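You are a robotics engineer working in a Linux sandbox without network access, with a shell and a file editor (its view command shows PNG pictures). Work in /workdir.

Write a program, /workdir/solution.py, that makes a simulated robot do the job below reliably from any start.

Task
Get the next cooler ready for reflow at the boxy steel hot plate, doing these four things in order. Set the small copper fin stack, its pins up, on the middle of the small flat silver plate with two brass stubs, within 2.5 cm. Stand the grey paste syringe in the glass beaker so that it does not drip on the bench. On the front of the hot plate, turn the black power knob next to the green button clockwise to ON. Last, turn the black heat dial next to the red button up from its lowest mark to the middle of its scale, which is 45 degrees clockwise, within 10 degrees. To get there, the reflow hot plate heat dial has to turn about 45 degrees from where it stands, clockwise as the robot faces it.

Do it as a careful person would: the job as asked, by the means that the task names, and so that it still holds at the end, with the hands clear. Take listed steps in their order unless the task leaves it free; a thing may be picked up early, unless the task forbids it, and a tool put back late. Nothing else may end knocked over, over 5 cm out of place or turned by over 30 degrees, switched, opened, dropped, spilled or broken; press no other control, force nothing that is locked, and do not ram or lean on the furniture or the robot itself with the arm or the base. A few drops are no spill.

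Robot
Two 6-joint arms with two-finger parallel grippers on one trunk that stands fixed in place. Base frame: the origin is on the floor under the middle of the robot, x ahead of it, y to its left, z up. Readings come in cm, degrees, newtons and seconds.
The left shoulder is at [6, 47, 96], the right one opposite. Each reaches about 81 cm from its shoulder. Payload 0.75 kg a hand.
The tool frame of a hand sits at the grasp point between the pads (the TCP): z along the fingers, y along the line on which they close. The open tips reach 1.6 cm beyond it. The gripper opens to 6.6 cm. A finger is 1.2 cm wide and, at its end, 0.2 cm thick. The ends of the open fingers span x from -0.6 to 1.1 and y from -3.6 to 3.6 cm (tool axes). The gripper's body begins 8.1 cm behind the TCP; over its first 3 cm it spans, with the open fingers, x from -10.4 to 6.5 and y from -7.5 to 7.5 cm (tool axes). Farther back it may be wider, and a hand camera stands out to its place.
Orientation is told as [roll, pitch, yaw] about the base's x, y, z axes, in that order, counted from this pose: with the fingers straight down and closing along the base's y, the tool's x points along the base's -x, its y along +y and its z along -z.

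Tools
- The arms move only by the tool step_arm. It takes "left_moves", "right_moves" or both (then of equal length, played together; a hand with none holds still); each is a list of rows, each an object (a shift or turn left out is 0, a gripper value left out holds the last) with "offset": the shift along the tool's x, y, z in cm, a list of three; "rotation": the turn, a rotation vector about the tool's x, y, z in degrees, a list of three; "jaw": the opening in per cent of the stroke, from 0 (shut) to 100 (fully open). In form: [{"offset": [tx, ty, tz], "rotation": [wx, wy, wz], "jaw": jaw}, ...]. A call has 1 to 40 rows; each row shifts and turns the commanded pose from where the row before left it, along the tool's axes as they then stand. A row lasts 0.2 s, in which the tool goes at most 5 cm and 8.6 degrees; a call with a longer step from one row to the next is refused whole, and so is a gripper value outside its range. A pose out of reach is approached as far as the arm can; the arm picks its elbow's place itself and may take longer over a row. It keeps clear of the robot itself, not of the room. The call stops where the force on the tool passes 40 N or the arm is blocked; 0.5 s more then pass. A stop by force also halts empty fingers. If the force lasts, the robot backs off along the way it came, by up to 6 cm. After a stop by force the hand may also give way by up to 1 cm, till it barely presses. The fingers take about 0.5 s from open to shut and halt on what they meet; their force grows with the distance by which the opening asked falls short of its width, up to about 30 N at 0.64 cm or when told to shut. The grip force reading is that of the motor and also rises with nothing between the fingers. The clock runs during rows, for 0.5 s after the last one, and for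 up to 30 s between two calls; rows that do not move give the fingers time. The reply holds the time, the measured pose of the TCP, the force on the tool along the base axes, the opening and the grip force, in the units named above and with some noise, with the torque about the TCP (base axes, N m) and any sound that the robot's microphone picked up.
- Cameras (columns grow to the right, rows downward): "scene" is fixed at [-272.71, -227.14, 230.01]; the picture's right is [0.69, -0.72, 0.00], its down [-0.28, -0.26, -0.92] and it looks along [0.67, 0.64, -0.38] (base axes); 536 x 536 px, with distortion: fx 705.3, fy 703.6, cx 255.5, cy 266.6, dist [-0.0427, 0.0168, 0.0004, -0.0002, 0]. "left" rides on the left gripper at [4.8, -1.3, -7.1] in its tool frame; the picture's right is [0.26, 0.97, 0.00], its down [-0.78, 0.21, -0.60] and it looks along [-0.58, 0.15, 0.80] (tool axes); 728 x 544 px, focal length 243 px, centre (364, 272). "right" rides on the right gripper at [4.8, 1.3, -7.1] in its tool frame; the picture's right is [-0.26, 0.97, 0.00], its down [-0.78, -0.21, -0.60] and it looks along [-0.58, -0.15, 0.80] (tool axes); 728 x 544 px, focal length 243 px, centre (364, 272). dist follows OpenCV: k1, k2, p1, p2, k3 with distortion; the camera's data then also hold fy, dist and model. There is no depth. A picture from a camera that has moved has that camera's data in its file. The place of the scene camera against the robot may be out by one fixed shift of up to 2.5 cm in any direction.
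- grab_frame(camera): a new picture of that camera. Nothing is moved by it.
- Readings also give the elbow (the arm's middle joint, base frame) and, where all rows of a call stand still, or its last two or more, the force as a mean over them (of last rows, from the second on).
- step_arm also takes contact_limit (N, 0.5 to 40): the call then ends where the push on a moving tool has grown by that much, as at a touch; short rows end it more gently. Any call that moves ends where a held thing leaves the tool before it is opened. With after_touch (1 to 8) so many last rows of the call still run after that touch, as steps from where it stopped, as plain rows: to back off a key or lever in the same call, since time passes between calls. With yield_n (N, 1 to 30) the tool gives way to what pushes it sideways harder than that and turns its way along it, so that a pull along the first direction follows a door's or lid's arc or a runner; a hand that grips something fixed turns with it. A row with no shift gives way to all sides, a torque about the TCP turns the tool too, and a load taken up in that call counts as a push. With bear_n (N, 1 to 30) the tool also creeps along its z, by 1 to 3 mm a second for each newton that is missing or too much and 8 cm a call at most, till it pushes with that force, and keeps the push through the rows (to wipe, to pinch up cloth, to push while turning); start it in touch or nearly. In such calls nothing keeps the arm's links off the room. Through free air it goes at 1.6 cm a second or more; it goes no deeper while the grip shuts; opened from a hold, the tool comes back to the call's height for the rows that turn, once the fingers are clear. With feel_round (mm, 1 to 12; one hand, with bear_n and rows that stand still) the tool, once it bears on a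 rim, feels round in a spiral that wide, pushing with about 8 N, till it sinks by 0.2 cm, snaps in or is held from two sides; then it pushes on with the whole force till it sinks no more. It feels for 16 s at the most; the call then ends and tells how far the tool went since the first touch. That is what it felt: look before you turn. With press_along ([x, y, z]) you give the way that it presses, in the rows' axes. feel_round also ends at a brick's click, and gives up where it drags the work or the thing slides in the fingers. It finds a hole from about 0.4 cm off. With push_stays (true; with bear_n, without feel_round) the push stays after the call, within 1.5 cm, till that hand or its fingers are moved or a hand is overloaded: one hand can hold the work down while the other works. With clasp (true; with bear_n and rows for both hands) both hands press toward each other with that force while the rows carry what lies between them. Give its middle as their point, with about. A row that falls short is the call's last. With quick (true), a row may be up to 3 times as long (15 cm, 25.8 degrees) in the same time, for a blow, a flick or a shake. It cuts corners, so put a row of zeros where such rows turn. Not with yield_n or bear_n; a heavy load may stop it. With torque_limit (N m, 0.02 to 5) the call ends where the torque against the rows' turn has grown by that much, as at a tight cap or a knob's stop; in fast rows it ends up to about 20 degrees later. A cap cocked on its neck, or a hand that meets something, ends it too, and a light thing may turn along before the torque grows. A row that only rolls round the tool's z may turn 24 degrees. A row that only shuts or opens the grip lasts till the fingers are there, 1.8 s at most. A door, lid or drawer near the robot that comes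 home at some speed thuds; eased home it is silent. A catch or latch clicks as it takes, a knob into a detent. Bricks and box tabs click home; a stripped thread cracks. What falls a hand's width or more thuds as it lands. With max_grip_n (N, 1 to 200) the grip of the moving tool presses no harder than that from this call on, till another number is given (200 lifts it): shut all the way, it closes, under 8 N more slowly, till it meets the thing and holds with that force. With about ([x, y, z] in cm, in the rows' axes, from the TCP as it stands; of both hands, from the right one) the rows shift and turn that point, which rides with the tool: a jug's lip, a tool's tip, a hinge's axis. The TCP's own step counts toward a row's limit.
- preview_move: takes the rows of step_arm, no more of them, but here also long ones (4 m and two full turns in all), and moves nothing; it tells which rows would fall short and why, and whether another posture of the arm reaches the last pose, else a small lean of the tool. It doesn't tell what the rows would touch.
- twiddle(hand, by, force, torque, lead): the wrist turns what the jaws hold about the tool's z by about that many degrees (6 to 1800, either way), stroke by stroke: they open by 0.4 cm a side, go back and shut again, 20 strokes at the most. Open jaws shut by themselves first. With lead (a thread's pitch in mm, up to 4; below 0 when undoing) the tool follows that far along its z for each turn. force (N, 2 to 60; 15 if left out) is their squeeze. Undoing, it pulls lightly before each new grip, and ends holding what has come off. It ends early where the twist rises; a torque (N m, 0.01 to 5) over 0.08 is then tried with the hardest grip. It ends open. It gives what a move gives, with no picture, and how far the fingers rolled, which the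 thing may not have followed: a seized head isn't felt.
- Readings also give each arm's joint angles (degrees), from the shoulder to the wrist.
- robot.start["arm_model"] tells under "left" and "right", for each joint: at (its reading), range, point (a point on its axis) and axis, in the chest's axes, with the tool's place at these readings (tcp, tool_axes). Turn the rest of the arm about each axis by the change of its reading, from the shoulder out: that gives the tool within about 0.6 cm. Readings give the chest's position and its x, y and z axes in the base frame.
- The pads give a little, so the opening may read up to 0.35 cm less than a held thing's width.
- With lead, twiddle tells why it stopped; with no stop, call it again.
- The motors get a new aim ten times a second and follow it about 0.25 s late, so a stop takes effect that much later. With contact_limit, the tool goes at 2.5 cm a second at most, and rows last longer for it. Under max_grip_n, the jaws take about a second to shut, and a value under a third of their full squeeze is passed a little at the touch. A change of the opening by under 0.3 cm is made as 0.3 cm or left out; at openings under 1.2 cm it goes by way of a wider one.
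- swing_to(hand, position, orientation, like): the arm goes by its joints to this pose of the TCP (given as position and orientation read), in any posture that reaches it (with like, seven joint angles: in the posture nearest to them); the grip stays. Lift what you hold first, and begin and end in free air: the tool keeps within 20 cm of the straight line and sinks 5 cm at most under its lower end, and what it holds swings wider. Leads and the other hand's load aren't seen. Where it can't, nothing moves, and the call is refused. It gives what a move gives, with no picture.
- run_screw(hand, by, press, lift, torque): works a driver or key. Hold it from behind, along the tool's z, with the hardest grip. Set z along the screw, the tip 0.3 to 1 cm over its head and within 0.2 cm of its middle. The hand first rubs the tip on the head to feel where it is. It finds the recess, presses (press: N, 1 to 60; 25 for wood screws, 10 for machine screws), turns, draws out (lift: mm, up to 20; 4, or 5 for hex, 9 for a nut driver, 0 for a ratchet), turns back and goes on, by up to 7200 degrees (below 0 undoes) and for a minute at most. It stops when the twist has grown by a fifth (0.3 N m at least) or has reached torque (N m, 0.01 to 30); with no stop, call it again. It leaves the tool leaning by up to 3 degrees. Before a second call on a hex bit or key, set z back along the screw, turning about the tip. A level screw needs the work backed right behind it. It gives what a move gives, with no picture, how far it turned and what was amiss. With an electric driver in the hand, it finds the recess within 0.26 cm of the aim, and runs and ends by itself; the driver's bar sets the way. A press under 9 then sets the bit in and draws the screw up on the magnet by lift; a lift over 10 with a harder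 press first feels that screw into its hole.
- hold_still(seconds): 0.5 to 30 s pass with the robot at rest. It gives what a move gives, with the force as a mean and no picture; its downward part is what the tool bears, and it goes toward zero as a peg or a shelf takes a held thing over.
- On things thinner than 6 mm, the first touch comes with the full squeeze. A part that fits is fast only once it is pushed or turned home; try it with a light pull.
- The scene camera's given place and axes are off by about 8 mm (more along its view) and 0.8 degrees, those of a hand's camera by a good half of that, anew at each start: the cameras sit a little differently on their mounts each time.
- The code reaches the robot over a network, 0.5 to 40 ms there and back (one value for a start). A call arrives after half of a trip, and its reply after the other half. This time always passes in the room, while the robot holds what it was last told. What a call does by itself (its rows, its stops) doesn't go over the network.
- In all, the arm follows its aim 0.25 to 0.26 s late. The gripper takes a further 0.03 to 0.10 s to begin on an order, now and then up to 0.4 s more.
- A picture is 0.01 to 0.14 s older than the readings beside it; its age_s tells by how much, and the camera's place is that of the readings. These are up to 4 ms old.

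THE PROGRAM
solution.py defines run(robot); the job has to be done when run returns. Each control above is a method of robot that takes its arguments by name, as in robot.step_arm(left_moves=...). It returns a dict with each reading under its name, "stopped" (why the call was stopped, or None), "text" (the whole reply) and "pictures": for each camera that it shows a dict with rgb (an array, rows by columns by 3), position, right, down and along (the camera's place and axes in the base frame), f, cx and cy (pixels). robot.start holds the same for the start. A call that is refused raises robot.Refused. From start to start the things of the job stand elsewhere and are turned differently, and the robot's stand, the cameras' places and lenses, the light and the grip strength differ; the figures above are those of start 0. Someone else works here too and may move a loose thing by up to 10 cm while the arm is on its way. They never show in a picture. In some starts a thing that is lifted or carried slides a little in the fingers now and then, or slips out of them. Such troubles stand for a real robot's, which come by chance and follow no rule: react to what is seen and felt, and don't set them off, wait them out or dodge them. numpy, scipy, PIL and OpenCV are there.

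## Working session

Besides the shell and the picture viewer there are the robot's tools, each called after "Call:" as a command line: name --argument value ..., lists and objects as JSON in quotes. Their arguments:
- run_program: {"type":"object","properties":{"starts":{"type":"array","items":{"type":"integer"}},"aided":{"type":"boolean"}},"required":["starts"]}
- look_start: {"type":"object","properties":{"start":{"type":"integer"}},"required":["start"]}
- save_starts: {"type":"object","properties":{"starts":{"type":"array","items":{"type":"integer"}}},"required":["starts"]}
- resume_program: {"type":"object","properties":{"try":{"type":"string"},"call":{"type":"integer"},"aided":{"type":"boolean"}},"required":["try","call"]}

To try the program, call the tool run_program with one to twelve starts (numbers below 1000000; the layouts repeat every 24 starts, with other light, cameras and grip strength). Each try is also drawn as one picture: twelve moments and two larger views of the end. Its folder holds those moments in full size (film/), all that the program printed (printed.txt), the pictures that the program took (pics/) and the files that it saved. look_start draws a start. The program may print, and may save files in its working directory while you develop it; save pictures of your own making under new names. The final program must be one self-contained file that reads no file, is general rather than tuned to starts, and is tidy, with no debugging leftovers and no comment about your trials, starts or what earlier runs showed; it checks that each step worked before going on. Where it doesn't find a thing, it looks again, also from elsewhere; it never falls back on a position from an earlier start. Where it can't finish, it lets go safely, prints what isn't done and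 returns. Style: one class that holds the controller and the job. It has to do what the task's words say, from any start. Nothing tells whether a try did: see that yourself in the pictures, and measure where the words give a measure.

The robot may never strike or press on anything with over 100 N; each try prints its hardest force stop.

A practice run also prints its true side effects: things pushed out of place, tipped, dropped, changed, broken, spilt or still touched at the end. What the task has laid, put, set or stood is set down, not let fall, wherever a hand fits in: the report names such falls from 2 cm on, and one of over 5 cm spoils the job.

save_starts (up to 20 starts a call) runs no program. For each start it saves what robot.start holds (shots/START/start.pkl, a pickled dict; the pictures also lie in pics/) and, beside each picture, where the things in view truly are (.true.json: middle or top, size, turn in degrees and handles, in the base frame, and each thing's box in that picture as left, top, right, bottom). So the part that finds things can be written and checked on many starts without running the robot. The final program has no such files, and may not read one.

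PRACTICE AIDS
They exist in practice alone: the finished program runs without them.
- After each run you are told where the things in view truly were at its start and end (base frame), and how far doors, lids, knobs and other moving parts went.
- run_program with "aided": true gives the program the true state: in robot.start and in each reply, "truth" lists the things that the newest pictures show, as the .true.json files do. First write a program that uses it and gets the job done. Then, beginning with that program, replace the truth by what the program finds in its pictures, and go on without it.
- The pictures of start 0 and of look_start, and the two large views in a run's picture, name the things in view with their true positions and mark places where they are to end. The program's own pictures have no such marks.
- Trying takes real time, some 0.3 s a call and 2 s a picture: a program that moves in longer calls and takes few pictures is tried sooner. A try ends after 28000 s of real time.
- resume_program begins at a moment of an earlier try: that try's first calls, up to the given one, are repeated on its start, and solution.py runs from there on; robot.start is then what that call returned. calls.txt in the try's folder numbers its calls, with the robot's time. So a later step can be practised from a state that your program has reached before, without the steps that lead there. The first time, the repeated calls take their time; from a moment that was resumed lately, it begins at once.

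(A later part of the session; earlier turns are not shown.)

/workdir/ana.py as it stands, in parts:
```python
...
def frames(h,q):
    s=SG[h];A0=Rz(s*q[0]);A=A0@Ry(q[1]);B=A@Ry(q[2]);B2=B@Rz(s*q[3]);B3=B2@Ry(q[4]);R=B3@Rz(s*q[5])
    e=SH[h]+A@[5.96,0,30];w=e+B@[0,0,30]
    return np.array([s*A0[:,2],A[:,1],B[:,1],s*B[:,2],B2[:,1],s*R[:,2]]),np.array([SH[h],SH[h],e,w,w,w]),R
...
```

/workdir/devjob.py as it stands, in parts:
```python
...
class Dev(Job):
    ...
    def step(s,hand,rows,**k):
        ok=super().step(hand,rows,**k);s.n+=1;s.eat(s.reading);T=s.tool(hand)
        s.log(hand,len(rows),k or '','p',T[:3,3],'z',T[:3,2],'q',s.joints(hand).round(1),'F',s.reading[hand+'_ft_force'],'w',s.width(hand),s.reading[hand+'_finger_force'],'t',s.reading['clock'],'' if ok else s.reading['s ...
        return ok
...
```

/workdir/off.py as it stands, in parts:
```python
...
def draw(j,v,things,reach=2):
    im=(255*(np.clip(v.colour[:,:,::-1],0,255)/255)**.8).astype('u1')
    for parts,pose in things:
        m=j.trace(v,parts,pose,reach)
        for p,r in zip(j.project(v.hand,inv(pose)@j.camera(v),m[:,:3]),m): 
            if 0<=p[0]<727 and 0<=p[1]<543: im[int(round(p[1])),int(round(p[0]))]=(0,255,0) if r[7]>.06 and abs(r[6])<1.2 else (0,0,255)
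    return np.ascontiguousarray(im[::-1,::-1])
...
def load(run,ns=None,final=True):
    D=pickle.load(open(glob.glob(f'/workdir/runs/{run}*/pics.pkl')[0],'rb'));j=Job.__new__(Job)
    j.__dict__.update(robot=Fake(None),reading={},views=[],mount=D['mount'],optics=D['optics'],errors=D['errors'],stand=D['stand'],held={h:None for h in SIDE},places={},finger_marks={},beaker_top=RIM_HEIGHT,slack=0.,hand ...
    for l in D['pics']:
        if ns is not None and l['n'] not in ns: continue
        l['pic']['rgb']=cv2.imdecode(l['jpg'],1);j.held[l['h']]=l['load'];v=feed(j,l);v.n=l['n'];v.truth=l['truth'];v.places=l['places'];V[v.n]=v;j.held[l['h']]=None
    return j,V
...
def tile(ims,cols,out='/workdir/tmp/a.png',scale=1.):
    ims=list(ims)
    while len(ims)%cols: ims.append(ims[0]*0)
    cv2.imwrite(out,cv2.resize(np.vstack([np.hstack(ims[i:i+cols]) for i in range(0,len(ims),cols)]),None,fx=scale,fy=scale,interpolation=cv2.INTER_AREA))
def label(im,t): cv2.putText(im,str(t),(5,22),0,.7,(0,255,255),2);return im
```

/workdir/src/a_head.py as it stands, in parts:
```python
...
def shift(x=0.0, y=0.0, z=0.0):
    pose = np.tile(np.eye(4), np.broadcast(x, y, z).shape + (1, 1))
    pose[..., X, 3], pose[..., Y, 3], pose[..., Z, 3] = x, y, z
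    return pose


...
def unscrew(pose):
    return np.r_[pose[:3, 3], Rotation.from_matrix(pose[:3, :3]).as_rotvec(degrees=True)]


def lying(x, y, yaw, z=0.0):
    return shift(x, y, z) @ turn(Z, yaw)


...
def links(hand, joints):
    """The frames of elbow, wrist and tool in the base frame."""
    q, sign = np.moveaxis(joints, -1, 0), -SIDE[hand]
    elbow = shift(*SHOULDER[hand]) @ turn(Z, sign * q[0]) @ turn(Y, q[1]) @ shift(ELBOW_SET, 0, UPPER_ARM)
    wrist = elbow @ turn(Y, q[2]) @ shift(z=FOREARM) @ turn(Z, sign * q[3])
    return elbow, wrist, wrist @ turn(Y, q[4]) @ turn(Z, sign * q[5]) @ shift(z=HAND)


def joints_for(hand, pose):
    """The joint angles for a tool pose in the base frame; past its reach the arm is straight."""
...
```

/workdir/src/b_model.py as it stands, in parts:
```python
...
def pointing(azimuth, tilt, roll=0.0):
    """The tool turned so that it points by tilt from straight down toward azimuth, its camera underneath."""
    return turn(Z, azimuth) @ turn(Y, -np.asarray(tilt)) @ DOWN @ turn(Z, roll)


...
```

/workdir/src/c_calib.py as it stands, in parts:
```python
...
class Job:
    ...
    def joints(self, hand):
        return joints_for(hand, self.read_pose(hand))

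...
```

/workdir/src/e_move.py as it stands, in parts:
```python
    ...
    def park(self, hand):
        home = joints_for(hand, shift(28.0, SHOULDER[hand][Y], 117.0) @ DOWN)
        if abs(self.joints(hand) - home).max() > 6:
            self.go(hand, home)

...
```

```bash
cd /workdir; sed -n '/state state.pkl/,$p' runs/008_start5/log.txt | cut -c1-230 | grep -v "##"; sed -n '/state state.pkl/,$p' runs/008_start8/log.txt | cut -c1-230 | grep -v "##" | head -32; cat > tmp/show.py <<'EOF'
exec(open('/workdir/off.py').read())
# show.py cols scale run:n,n,n ...
ims=[]
for a in sys.argv[3:]:
    run,ns=a.split(':');ns=[int(x) for x in ns.split(',')] if ns[0]!='-' else int(ns)
    if isinstance(ns,int): ns=[p['n'] for p in pickle.load(open(glob.glob(f'/workdir/runs/{run}*/pics.pkl')[0],'rb'))['pics']][ns:]
    j,V=load(run,ns)
    ims+=[label(draw(j,v,[(HOT_PLATE,np.eye(4))]+[(THINGS[n].parts,lying(*p)) for n,p in v.places.items()]),f'{run} {k}') for k,v in V.items()]
tile(ims,int(sys.argv[1]),scale=float(sys.argv[2]))
EOF
python tmp/show.py 3 .75 008_start5:-7 008_start0:-2
```

```text
46 route 1 short 0.0
47 left 13  p [-10.24  -0.77   6.39] z [ 0.07 -0.68 -0.73] q [ 44.   48.4  51.7  36.2  48.3 -55.7] F [-15.6, 15.5, 0.4] w 6.6 0.0 t 81.8 
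48 left 1  p [-10.18  -0.87   6.4 ] z [ 0.07 -0.68 -0.73] q [ 44.1  48.6  51.5  36.3  48.1 -55.7] F [-14.7, 15.7, 0.9] w 6.6 0.0 t 82.5 
49 snap left
49 find fin stack [49] [-10.29  -1.79  96.47] true [-10.1  -1.9  97. ] [0.18, 0.12, 0.11, 0.32, 0.93]
50 left 1  p [-10.38  -0.92   5.27] z [ 0.07 -0.69 -0.72] q [ 44.1  48.6  53.9  38.5  45.7 -58.4] F [9.2, -7.6, 2.7] w 6.6 0.2 t 84.5 
51 left 1  p [-10.38  -0.91   5.18] z [ 0.07 -0.69 -0.72] q [ 44.1  48.7  54.   38.5  45.5 -58.6] F [7.2, -6.3, 1.3] w 6.6 0.1 t 85.2 
52 left 1  p [-10.46  -0.87   4.57] z [ 0.08 -0.69 -0.72] q [ 44.2  48.7  55.1  38.8  44.3 -58.8] F [15.5, -13.7, -1.3] w 6.6 0.1 t 85.9 
53 left 1  p [-10.57  -0.81   4.72] z [ 0.07 -0.68 -0.73] q [ 44.2  48.6  54.8  38.5  45.1 -58.7] F [-2.4, 1.4, -6.3] w 6.6 0.0 t 86.7 
54 left 1  p [-10.39  -1.06   5.51] z [ 0.08 -0.69 -0.72] q [ 44.2  48.6  53.6  38.6  45.6 -58.4] F [15.1, -13.9, -1.6] w 6.6 0.1 t 87.5 
55 left 1  p [-10.37  -0.97   5.13] z [ 0.08 -0.69 -0.72] q [ 44.2  48.5  54.6  38.8  44.7 -58.6] F [20.3, -20.5, -3.4] w 6.6 0.0 t 88.2 
56 left 1  p [-10.38  -0.9    5.41] z [ 0.08 -0.69 -0.72] q [ 44.2  48.2  54.6  38.5  44.9 -58.6] F [8.1, -8.0, -6.1] w 6.6 0.1 t 89.0 
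57 left 4 {'contact_limit': 8} p [-10.41  -0.96   5.57] z [ 0.08 -0.69 -0.71] q [ 44.2  48.1  54.7  39.1  44.8 -59.5] F [-9.8, 8.9, -1.7] w 6.6 0.0 t 90.2 stopped in row 2 (left hand): the force on the tool changed by as much as w
58 left 1  p [-10.28  -0.98   5.63] z [ 0.09 -0.7  -0.71] q [ 44.2  48.1  54.6  38.9  44.6 -59.5] F [2.3, -2.6, 0.3] w 6.6 0.1 t 90.9 
59 snap left
60 left 2  p [-10.2   -1.     5.69] z [ 0.09 -0.7  -0.71] q [ 44.1  48.1  54.5  39.1  44.5 -59.7] F [5.9, -7.2, 0.1] w 0.0 23.8 t 92.3 
61 left 1  p [-10.2   -0.99   5.68] z [ 0.09 -0.7  -0.71] q [ 44.1  48.1  54.5  38.9  44.5 -59.5] F [5.8, -6.0, 1.3] w 0.0 23.7 t 93.0 
62 snap left
63 left 3  p [-10.39  -0.9    6.18] z [ 0.08 -0.69 -0.72] q [ 44.1  47.7  54.   38.3  45.8 -58.4] F [1.5, -0.1, -7.6] w 0.0 23.6 t 94.3 
64 left 2  p [-10.12  -0.9    8.03] z [ 0.09 -0.69 -0.71] q [ 44.1  46.7  52.6  36.7  47.1 -56.4] F [0.4, -0.9, -7.5] w 0.0 23.3 t 95.2 
65 left 2  p [-10.2   -0.92   9.37] z [ 0.09 -0.7  -0.71] q [ 44.1  46.1  51.2  36.1  48.8 -55.4] F [1.7, -1.4, -8.1] w 0.0 23.7 t 96.1 
66 left 1  p [-10.2   -0.95   9.42] z [ 0.09 -0.7  -0.71] q [ 44.1  46.1  51.2  36.2  48.8 -55.4] F [1.4, -2.1, -8.0] w 0.0 23.4 t 96.8 
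67 snap left
67 route 3 short 0.0
68 left 38  p [-9.26 21.8   9.99] z [ 0.7  -0.05 -0.71] q [ 45.5  16.  101.8 -50.   36.1  76.3] F [1.3, -1.4, 5.5] w 0.0 23.8 t 106.1 
69 left 1  p [-9.26 21.81  9.96] z [ 0.7  -0.05 -0.71] q [ 45.5  16.  101.9 -50.1  36.   76.3] F [1.4, -0.5, 5.0] w 0.0 23.9 t 106.8 
70 snap left
71 left 1 {'contact_limit': 5} p [-9.2  21.75  9.16] z [ 0.71 -0.06 -0.7 ] q [ 45.5  16.8 102.5 -52.   35.   78.8] F [1.2, -2.3, 6.6] w 0.0 23.4 t 107.7 
72 left 1 {'contact_limit': 5} p [-9.3  21.79  7.96] z [ 0.7  -0.06 -0.71] q [ 45.4  17.8 103.4 -53.4  33.7  80.3] F [0.2, -1.9, 5.5] w 0.0 23.3 t 108.7 
73 left 1 {'contact_limit': 5} p [-9.26 21.89  6.75] z [ 0.7  -0.05 -0.71] q [ 45.4  19.2 103.7 -54.9  33.5  82.1] F [0.8, 1.0, 4.2] w 0.0 24.1 t 109.7 
74 left 1 {'contact_limit': 5} p [-9.33 21.93  6.64] z [ 0.7  -0.04 -0.71] q [ 45.5  19.3 103.9 -55.3  33.6  82.4] F [3.2, -2.3, -0.2] w 0.0 24.1 t 110.9 stopped in row 1 (left hand): the force on the tool changed by as much as wa
75 left 1  p [-9.33 21.93  6.64] z [ 0.7  -0.05 -0.72] q [ 45.5  19.2 103.8 -55.   33.6  82. ] F [2.8, -2.6, 0.3] w 0.0 23.8 t 111.6 
76 snap left
77 left 2  p [-9.34 21.93  6.63] z [ 0.7  -0.04 -0.72] q [ 45.5  19.3 103.8 -55.   33.6  82.2] F [2.7, -1.9, -0.3] w 6.6 0.0 t 113.0 
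78 left 2  p [-9.37 22.03  7.63] z [ 0.69 -0.04 -0.72] q [ 45.5  18.2 103.1 -52.4  35.   78.9] F [3.1, -2.6, -6.5] w 6.6 0.0 t 113.9 
79 left 2  p [-9.35 22.01  9.1 ] z [ 0.7  -0.04 -0.72] q [ 45.5  16.8 102.1 -50.4  36.3  76.4] F [1.7, -0.3, -7.7] w 6.6 0.1 t 114.8 
80 left 2  p [-9.39 22.01 10.35] z [ 0.7  -0.04 -0.72] q [ 45.6  15.7 101.1 -48.1  37.8  73.5] F [1.1, 0.6, -8.1] w 6.6 0.1 t 115.8 
81 left 2  p [-9.47 22.01 11.71] z [ 0.7  -0.04 -0.72] q [ 45.5  14.4 100.3 -46.   38.9  71.1] F [1.1, -2.6, -7.8] w 6.6 0.0 t 116.7 
82 left 1  p [-9.46 22.02 11.74] z [ 0.7  -0.04 -0.72] q [ 45.5  14.3 100.3 -46.   38.9  71.1] F [0.1, -1.0, -9.4] w 6.6 0.1 t 117.4 
83 snap left
83 find fin stack [83] None true [-10.1  -1.9  97. ] [0.24, 0.32, 0.11, 0.08]
29 route 1 short 0.0
30 left 9  p [-8.55  3.51  7.92] z [ 0.41 -0.01 -0.91] q [17.8 18.  94.8 -8.9 45.2 21.6] F [0.4, -0.6, 4.7] w 6.6 0.0 t 45.7 
31 left 1  p [-8.41  3.43  7.95] z [ 0.42 -0.02 -0.91] q [17.8 18.  94.8 -8.8 44.7 21.6] F [4.2, -0.3, 6.1] w 6.6 0.1 t 46.5 
32 snap left
32 find fin stack [32] [-7.26 -1.89  1.67] true [-7.8 -2.   2. ] [0.65, 0.16, 0.18, 0.1, 0.24]
33 left 3  p [-8.32  3.28  7.75] z [ 0.4  -0.07 -0.91] q [16.5 18.1 94.8 -3.4 43.9  9.8] F [2.9, -1.3, 5.5] w 6.6 0.0 t 48.7 
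34 left 3  p [-8.15  3.12  7.74] z [ 0.4  -0.12 -0.91] q [15.3 18.1 95.1  1.5 42.8 -1.6] F [5.7, -1.4, 6.3] w 6.6 0.0 t 49.8 
35 left 3  p [-8.37  2.9   6.9 ] z [ 0.36 -0.17 -0.92] q [ 14.2  19.2  94.7   7.1  43.8 -13.5] F [-16.2, 3.4, -2.6] w 6.6 0.1 t 51.0 
36 left 3  p [-8.09  2.68  7.29] z [ 0.35 -0.22 -0.91] q [ 13.1  19.5  93.6  11.4  44.8 -24.4] F [-17.6, 3.1, -2.2] w 6.6 0.0 t 52.1 
37 left 3  p [-8.06  2.54  6.74] z [ 0.31 -0.26 -0.91] q [ 11.9  21.   92.2  15.8  47.1 -35.3] F [-17.0, 2.5, -2.1] w 6.6 0.0 t 53.3 
38 left 3  p [-8.12  2.14  6.62] z [ 0.27 -0.29 -0.92] q [ 11.4  22.2  90.6  18.7  49.8 -44.4] F [-17.7, 2.9, -1.6] w 6.6 0.1 t 54.4 
39 left 3  p [-8.03  1.8   6.62] z [ 0.23 -0.34 -0.91] q [ 10.6  23.6  88.3  21.9  53.1 -54.2] F [-18.1, 1.5, -2.4] w 6.6 0.0 t 55.6 
40 left 3  p [-7.88  1.64  6.49] z [ 0.19 -0.37 -0.91] q [  9.7  25.4  85.7  24.2  56.7 -62.6] F [-18.8, 2.2, -1.8] w 6.6 0.2 t 56.7 
41 left 3  p [-7.82  1.34  6.25] z [ 0.15 -0.39 -0.91] q [  9.4  27.2  83.3  25.4  59.8 -69.9] F [-19.5, 2.8, -2.2] w 6.6 0.0 t 57.9 
42 left 3  p [-7.71  1.16  6.32] z [ 0.09 -0.41 -0.91] q [  9.   29.4  79.4  26.2  64.9 -76.7] F [-20.4, 1.8, -2.2] w 6.6 0.1 t 59.0 
43 left 3  p [-7.6   1.07  6.14] z [ 0.04 -0.41 -0.91] q [  8.7  31.6  76.   26.5  68.9 -83.4] F [-21.1, 1.7, -2.1] w 6.6 0.1 t 60.1 
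44 left 3  p [-7.52  0.97  5.98] z [-0.02 -0.41 -0.91] q [  8.7  34.1  71.8  26.   73.6 -89.5] F [-21.6, 3.8, -2.1] w 6.6 0.0 t 61.3 
45 left 3  p [-7.85  1.21  6.22] z [-0.07 -0.41 -0.91] q [  8.3  35.4  69.   25.9  78.1 -91.3] F [8.6, -0.7, 6.9] w 6.6 0.1 t 62.6 stopped in row 3 (left hand): the force on the tool passed its limit at 40 N (the readings are from
46 left 3 {'contact_limit': 8} p [-7.93  1.25  6.25] z [-0.08 -0.41 -0.91] q [  8.3  35.5  68.9  25.9  78.5 -91.6] F [11.8, -1.4, 6.1] w 6.6 0.0 t 63.6 stopped in row 3 (left hand): the force on the tool changed by as much as was 
47 left 1  p [-7.92  1.25  6.25] z [-0.08 -0.41 -0.91] q [  8.3  35.5  68.9  25.9  78.5 -91.5] F [11.1, -1.6, 7.2] w 6.6 0.1 t 64.4 
48 snap left
49 left 2  p [-7.9   1.21  6.24] z [-0.07 -0.41 -0.91] q [  8.3  35.4  69.   25.9  78.2 -91.4] F [0.2, 0.2, 3.1] w 0.0 25.4 t 65.8 
50 left 1  p [-7.92  1.21  6.25] z [-0.07 -0.41 -0.91] q [  8.3  35.4  69.1  25.9  78.2 -91.4] F [-5.6, 0.4, -1.1] w 0.0 25.5 t 66.6 
51 snap left
52 left 2  p [-8.12  1.24  6.74] z [-0.08 -0.41 -0.91] q [  8.3  35.2  68.5  25.7  79.6 -90.7] F [-2.8, 0.8, -7.8] w 0.0 25.8 t 67.7 
53 left 2  p [-7.81  1.24  8.52] z [-0.07 -0.41 -0.91] q [  8.3  34.3  66.5  25.4  81.3 -89.9] F [-3.5, -0.3, -8.3] w 0.0 25.5 t 68.6 
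54 left 2  p [-7.92  1.16  9.72] z [-0.07 -0.41 -0.91] q [  8.3  33.8  65.   25.6  83.4 -89.2] F [-2.2, -0.2, -9.4] w 0.0 25.2 t 69.5 
55 left 1  p [-7.92  1.16  9.77] z [-0.07 -0.41 -0.91] q [  8.3  33.8  65.   25.6  83.5 -89.2] F [-1.9, 0.1, -8.2] w 0.0 25.6 t 70.3 
56 snap left
56 route 3 short 0.04
57 left 40  p [-10.91   9.5   16.23] z [ 0.19  0.15 -0.97] q [ 13.6  15.8  79.2 -10.5  77.6  42.7] F [13.5, -3.6, -0.7] w 0.0 25.9 t 80.4 
58 left 21  p [-7.03 11.03 10.73] z [ 0.19  0.37 -0.91] q [ 15.8  26.7  75.3 -24.5  75.2  93.1] F [-18.6, 5.2, -2.7] w 0.0 25.6 t 85.2 
```

View /workdir/tmp/a.png

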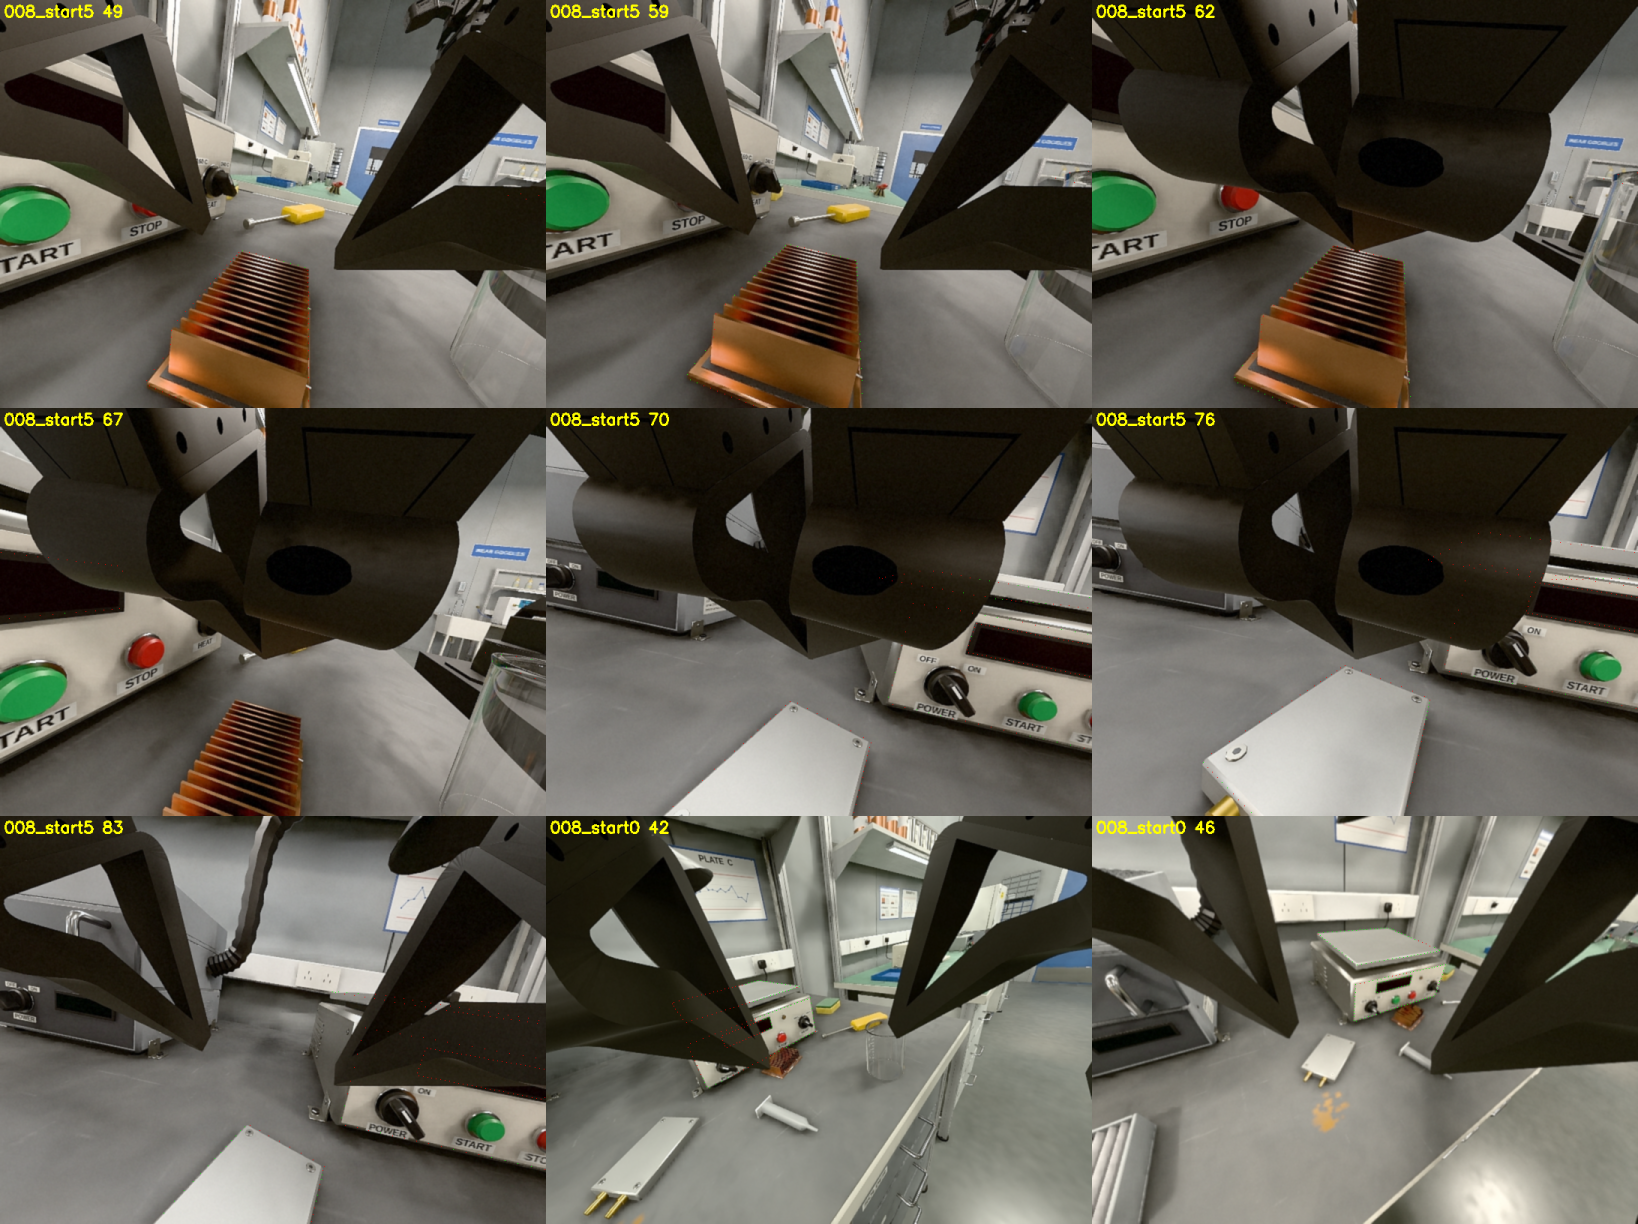

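```bash
cd /workdir; cat > solution.py <<'EOF'
exec(open('/workdir/devjob.py').read())
def run(robot):
    j=Dev(robot);rng=np.random.default_rng(1);L=[];h='left'
    j.park('right')
    for k,(p,o) in enumerate((((44,-2,108),(-60,40)),((45,25,106),(-20,25)),((32,25,106),(-20,0)))):
        T=shift(*p)@pointing(*o);c=joints_for(h,T)
        rpy=Rotation.from_matrix((T@DOWN)[:3,:3]).as_euler('xyz',degrees=True)
        t=j.reading['clock'];r=robot.swing_to(hand=h,position=list(map(float,p)),orientation=rpy.tolist(),like=np.insert(c,2,0).tolist());j.reading.update(r)
        print(k,c,j.joints(h)-c,r['clock']-t,r['text'][:200] if k==0 else '')
        c0=c.copy();d=np.zeros(6)
        for i in range(70):
            if i%3==0 or i>45: d=rng.normal(size=6)*[.3,.5,.5,.5,.5,.5]*rng.choice([.5,1,2])-(c-c0)*.15
            hop=unscrew(inv(links(h,c)[2])@links(h,c+d)[2]);n=1 if i%2 else 3
            P=links(h,np.linspace(c,c+d,n+1))[2]
            rows=[{"offset":x[:3].tolist(),"rotation":x[3:].tolist()} for x in map(unscrew,inv(P[:-1])@P[1:])]
            j.step(h,rows);c=c+d
            L.append(dict(k=k,n=n,c=c.copy(),q=j.joints(h),F=j.reading[h+'_ft_force'],M=j.reading[h+'_torque'],stop=j.reading['stopped']))
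    pickle.dump(L,open('L.pkl','wb'))
EOF
```

```text
(no output)
```

Call:
run_program --starts '[5]' --aided true

```text
start 5: the program ran to its end; ended at 202 s after 214 calls; force stops 0; side effects: none; picture: runs/009_start5/film.png
truly, at the start (base frame, cm): pasted fin stack middle [47.8, -6.9, 86.1], turned 97.0 degrees; dull cold plate middle [48.7, 16.9, 85.7], turned 161.0 degrees; paste syringe middle [34.7, 4.1, 85.9], turned -118.0 degrees; glass beaker middle [33.9, -8.7, 89.7], turned -59.0 degrees; reflow hot plate power switch middle [56.8, 4.8, 89.8], turned to 0.0 degrees (shut 0.0, open 90.0); reflow hot plate heat dial middle [56.8, -15.8, 91.0], turned to 0.0 degrees (shut 0.0, open 90.0); reflow hot plate stop button middle [57.3, -8.4, 89.8], slid to -0.0 (shut 0.0, open 0.4); reflow hot plate start button middle [57.3, -2.8, 89.8], slid to -0.0 (shut 0.0, open 0.4); contact thermometer middle [50.8, -28.6, 86.2], turned 70.0 degrees
truly, at the end (base frame, cm): pasted fin stack middle [47.8, -6.9, 86.1], turned 97.0 degrees; dull cold plate middle [48.7, 16.9, 85.7], turned 161.0 degrees; paste syringe middle [34.7, 4.1, 85.9], turned -118.0 degrees; glass beaker middle [33.9, -8.7, 89.7], turned -59.0 degrees; reflow hot plate power switch middle [56.8, 4.8, 89.8], turned to 0.0 degrees (shut 0.0, open 90.0); reflow hot plate heat dial middle [56.8, -15.8, 91.0], turned to 0.0 degrees (shut 0.0, open 90.0); new filter cartridge middle [45.0, 52.0, 87.0], turned -87.0 degrees; fume extractor filter door middle [63.2, 49.5, 100.6], turned to 0.0 degrees (shut 0.0, open 110.0); contact thermometer middle [50.8, -28.6, 86.2], turned 70.0 degrees; reflow hot plate start button middle [57.3, -2.8, 89.8], slid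 to -0.0 (shut 0.0, open 0.4)
truly, parts that move: reflow hot plate power switch turns from 0 (shut) to 90 (open) degrees: 0 at the start, 0 to 0 on the way, 0 at the end; reflow hot plate heat dial turns from 0 (shut) to 90 (open) degrees: 0 at the start, 0 to 0 on the way, 0 at the end; reflow hot plate stop button slides from 0 (shut) to 4 (open) mm: -0 at the start, -0 to -0 on the way, -0 at the end; reflow hot plate start button slides from 0 (shut) to 4 (open) mm: -0 at the start, -0 to -0 on the way, -0 at the end; soldering bench solder drawer slides from 0 (shut) to 384 (open) mm: 0 at the start, 0 to 0 on the way, 0 at the end; fume extractor filter door turns from 0 (shut) to 110 (open) degrees: 0 at the start, 0 to 0 on the way, 0 at the end; fume extractor power switch turns from 0 (shut) to 90 (open) degrees: 0 at the start, 0 to 0 on the way, 0 at the end; fume extractor fan turns from 0 (shut) to 360 (open) degrees: 0 at the start, 0 to 0 on the way, 0 at the end
0 [ 50.18  28.52  54.23   7.43  57.88 -11.52] [ 0.16  0.5   0.38 -0.28  0.8   0.25] 1.7000000000000002 clock: 5.5
left_position: [43.79, -1.91, 107.0]
left_orientation: [-0.2, -38.3, -59.9]
left_ft_force: [-13.9, 14.6, -5.6]
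left_torque: [0.33, 0.14, 0.0]
left_grip_width: 6.6
left_finger_force: 0.1
lef
1 [31.6   1.09 92.31 -5.51 62.15 13.12] [ 0.2   2.18 -0.33  0.19  0.15 -0.4 ] 1.4000000000000057 
2 [40.24 -3.61 94.27 -0.   89.34 20.24] [-0.25  1.64  0.17 -0.09 -0.6  -0.16] 1.200000000000017
```

```bash
cd /workdir; cat > tmp/t11.py <<'EOF'
exec(open('/workdir/off.py').read())
import ana
L=pickle.load(open('runs/009_start5/L.pkl','rb'))
W=620;Hh=190
im=np.full((Hh*6,W*3,3),255,'u1')
for k in range(3):
    l=[x for x in L if x['k']==k];c=np.array([x['c'] for x in l]);q=np.array([x['q'] for x in l]);tau=[]
    for x in l:
        ax,pt,R=ana.frames('left',x['q']);p=links('left',x['q'])[2][:3,3]
        tau.append([a@(np.cross((p-o)/100,x['F'])+x['M']) for a,o in zip(ax,pt)])
    tau=np.array(tau)
    for jn in range(6):
        e=(c-q)[:,jn];A=np.polyfit(tau[:,jn],e,1);print(k,jn,'c-q %.2f..%.2f'%(e.min(),e.max()),'tau %.2f..%.2f'%(tau[:,jn].min(),tau[:,jn].max()),'fit',A.round(3),'res %.2f'%np.std(e-np.polyval(A,tau[:,jn])))
        m=c[:,jn].mean();s=Hh/2/max(abs(c[:,jn]-m).max(),abs(q[:,jn]-m).max())*.95
        for y,col in((c[:,jn],(255,0,0)),(q[:,jn],(0,0,255))):
            P=np.c_[k*W+5+np.arange(70)*8.6,jn*Hh+Hh/2-(y-m)*s].astype(int);cv2.polylines(im,[P],False,col,1,cv2.LINE_AA)
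            for p in P: cv2.circle(im,tuple(p),2,col,-1)
        cv2.line(im,(k*W+2,jn*Hh+5),(k*W+2,int(jn*Hh+5+s)),(0,0,0),3);cv2.putText(im,f'q{jn}',(k*W+8,jn*Hh+18),0,.5,(0,0,0))
cv2.imwrite('tmp/a.png',im)
EOF
python tmp/t11.py
```

```text
0 0 c-q -0.24..0.25 tau -1.42..1.09 fit [-0.12 -0.03] res 0.10
0 1 c-q -3.28..-0.35 tau -3.29..4.55 fit [-0.2  -1.62] res 0.69
0 2 c-q -0.82..1.00 tau -5.94..6.00 fit [-0.01 -0.03] res 0.29
0 3 c-q -0.34..0.61 tau -0.41..0.41 fit [-0.5   0.08] res 0.21
0 4 c-q -1.11..0.49 tau -4.73..4.21 fit [-0.06 -0.36] res 0.30
0 5 c-q -0.66..0.46 tau -0.11..0.12 fit [-0.24 -0.05] res 0.25
1 0 c-q -0.36..0.32 tau -0.74..0.85 fit [-0.19  0.01] res 0.14
1 1 c-q -2.19..-0.06 tau -2.42..3.44 fit [-0.21 -1.07] res 0.59
1 2 c-q -1.10..0.37 tau -4.69..4.83 fit [-0.09 -0.32] res 0.20
1 3 c-q -0.56..0.46 tau -0.40..0.42 fit [-0.43 -0.04] res 0.22
1 4 c-q -0.65..0.42 tau -3.03..3.07 fit [-0.03 -0.11] res 0.23
1 5 c-q -0.57..0.61 tau -0.12..0.12 fit [-1.74 -0.06] res 0.26
2 0 c-q -0.34..0.44 tau -0.60..0.60 fit [-0.37  0.04] res 0.11
2 1 c-q -1.93..0.10 tau -1.55..2.83 fit [-0.15 -0.86] res 0.67
2 2 c-q -1.13..0.09 tau -4.82..4.50 fit [-0.1 -0.5] res 0.17
2 3 c-q -0.42..0.52 tau -0.37..0.45 fit [-0.36  0.04] res 0.21
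2 4 c-q -0.40..0.56 tau -3.47..2.91 fit [-0.04  0.07] res 0.20
2 5 c-q -0.40..0.66 tau -0.07..0.07 fit [-4.92  0.09] res 0.20
```

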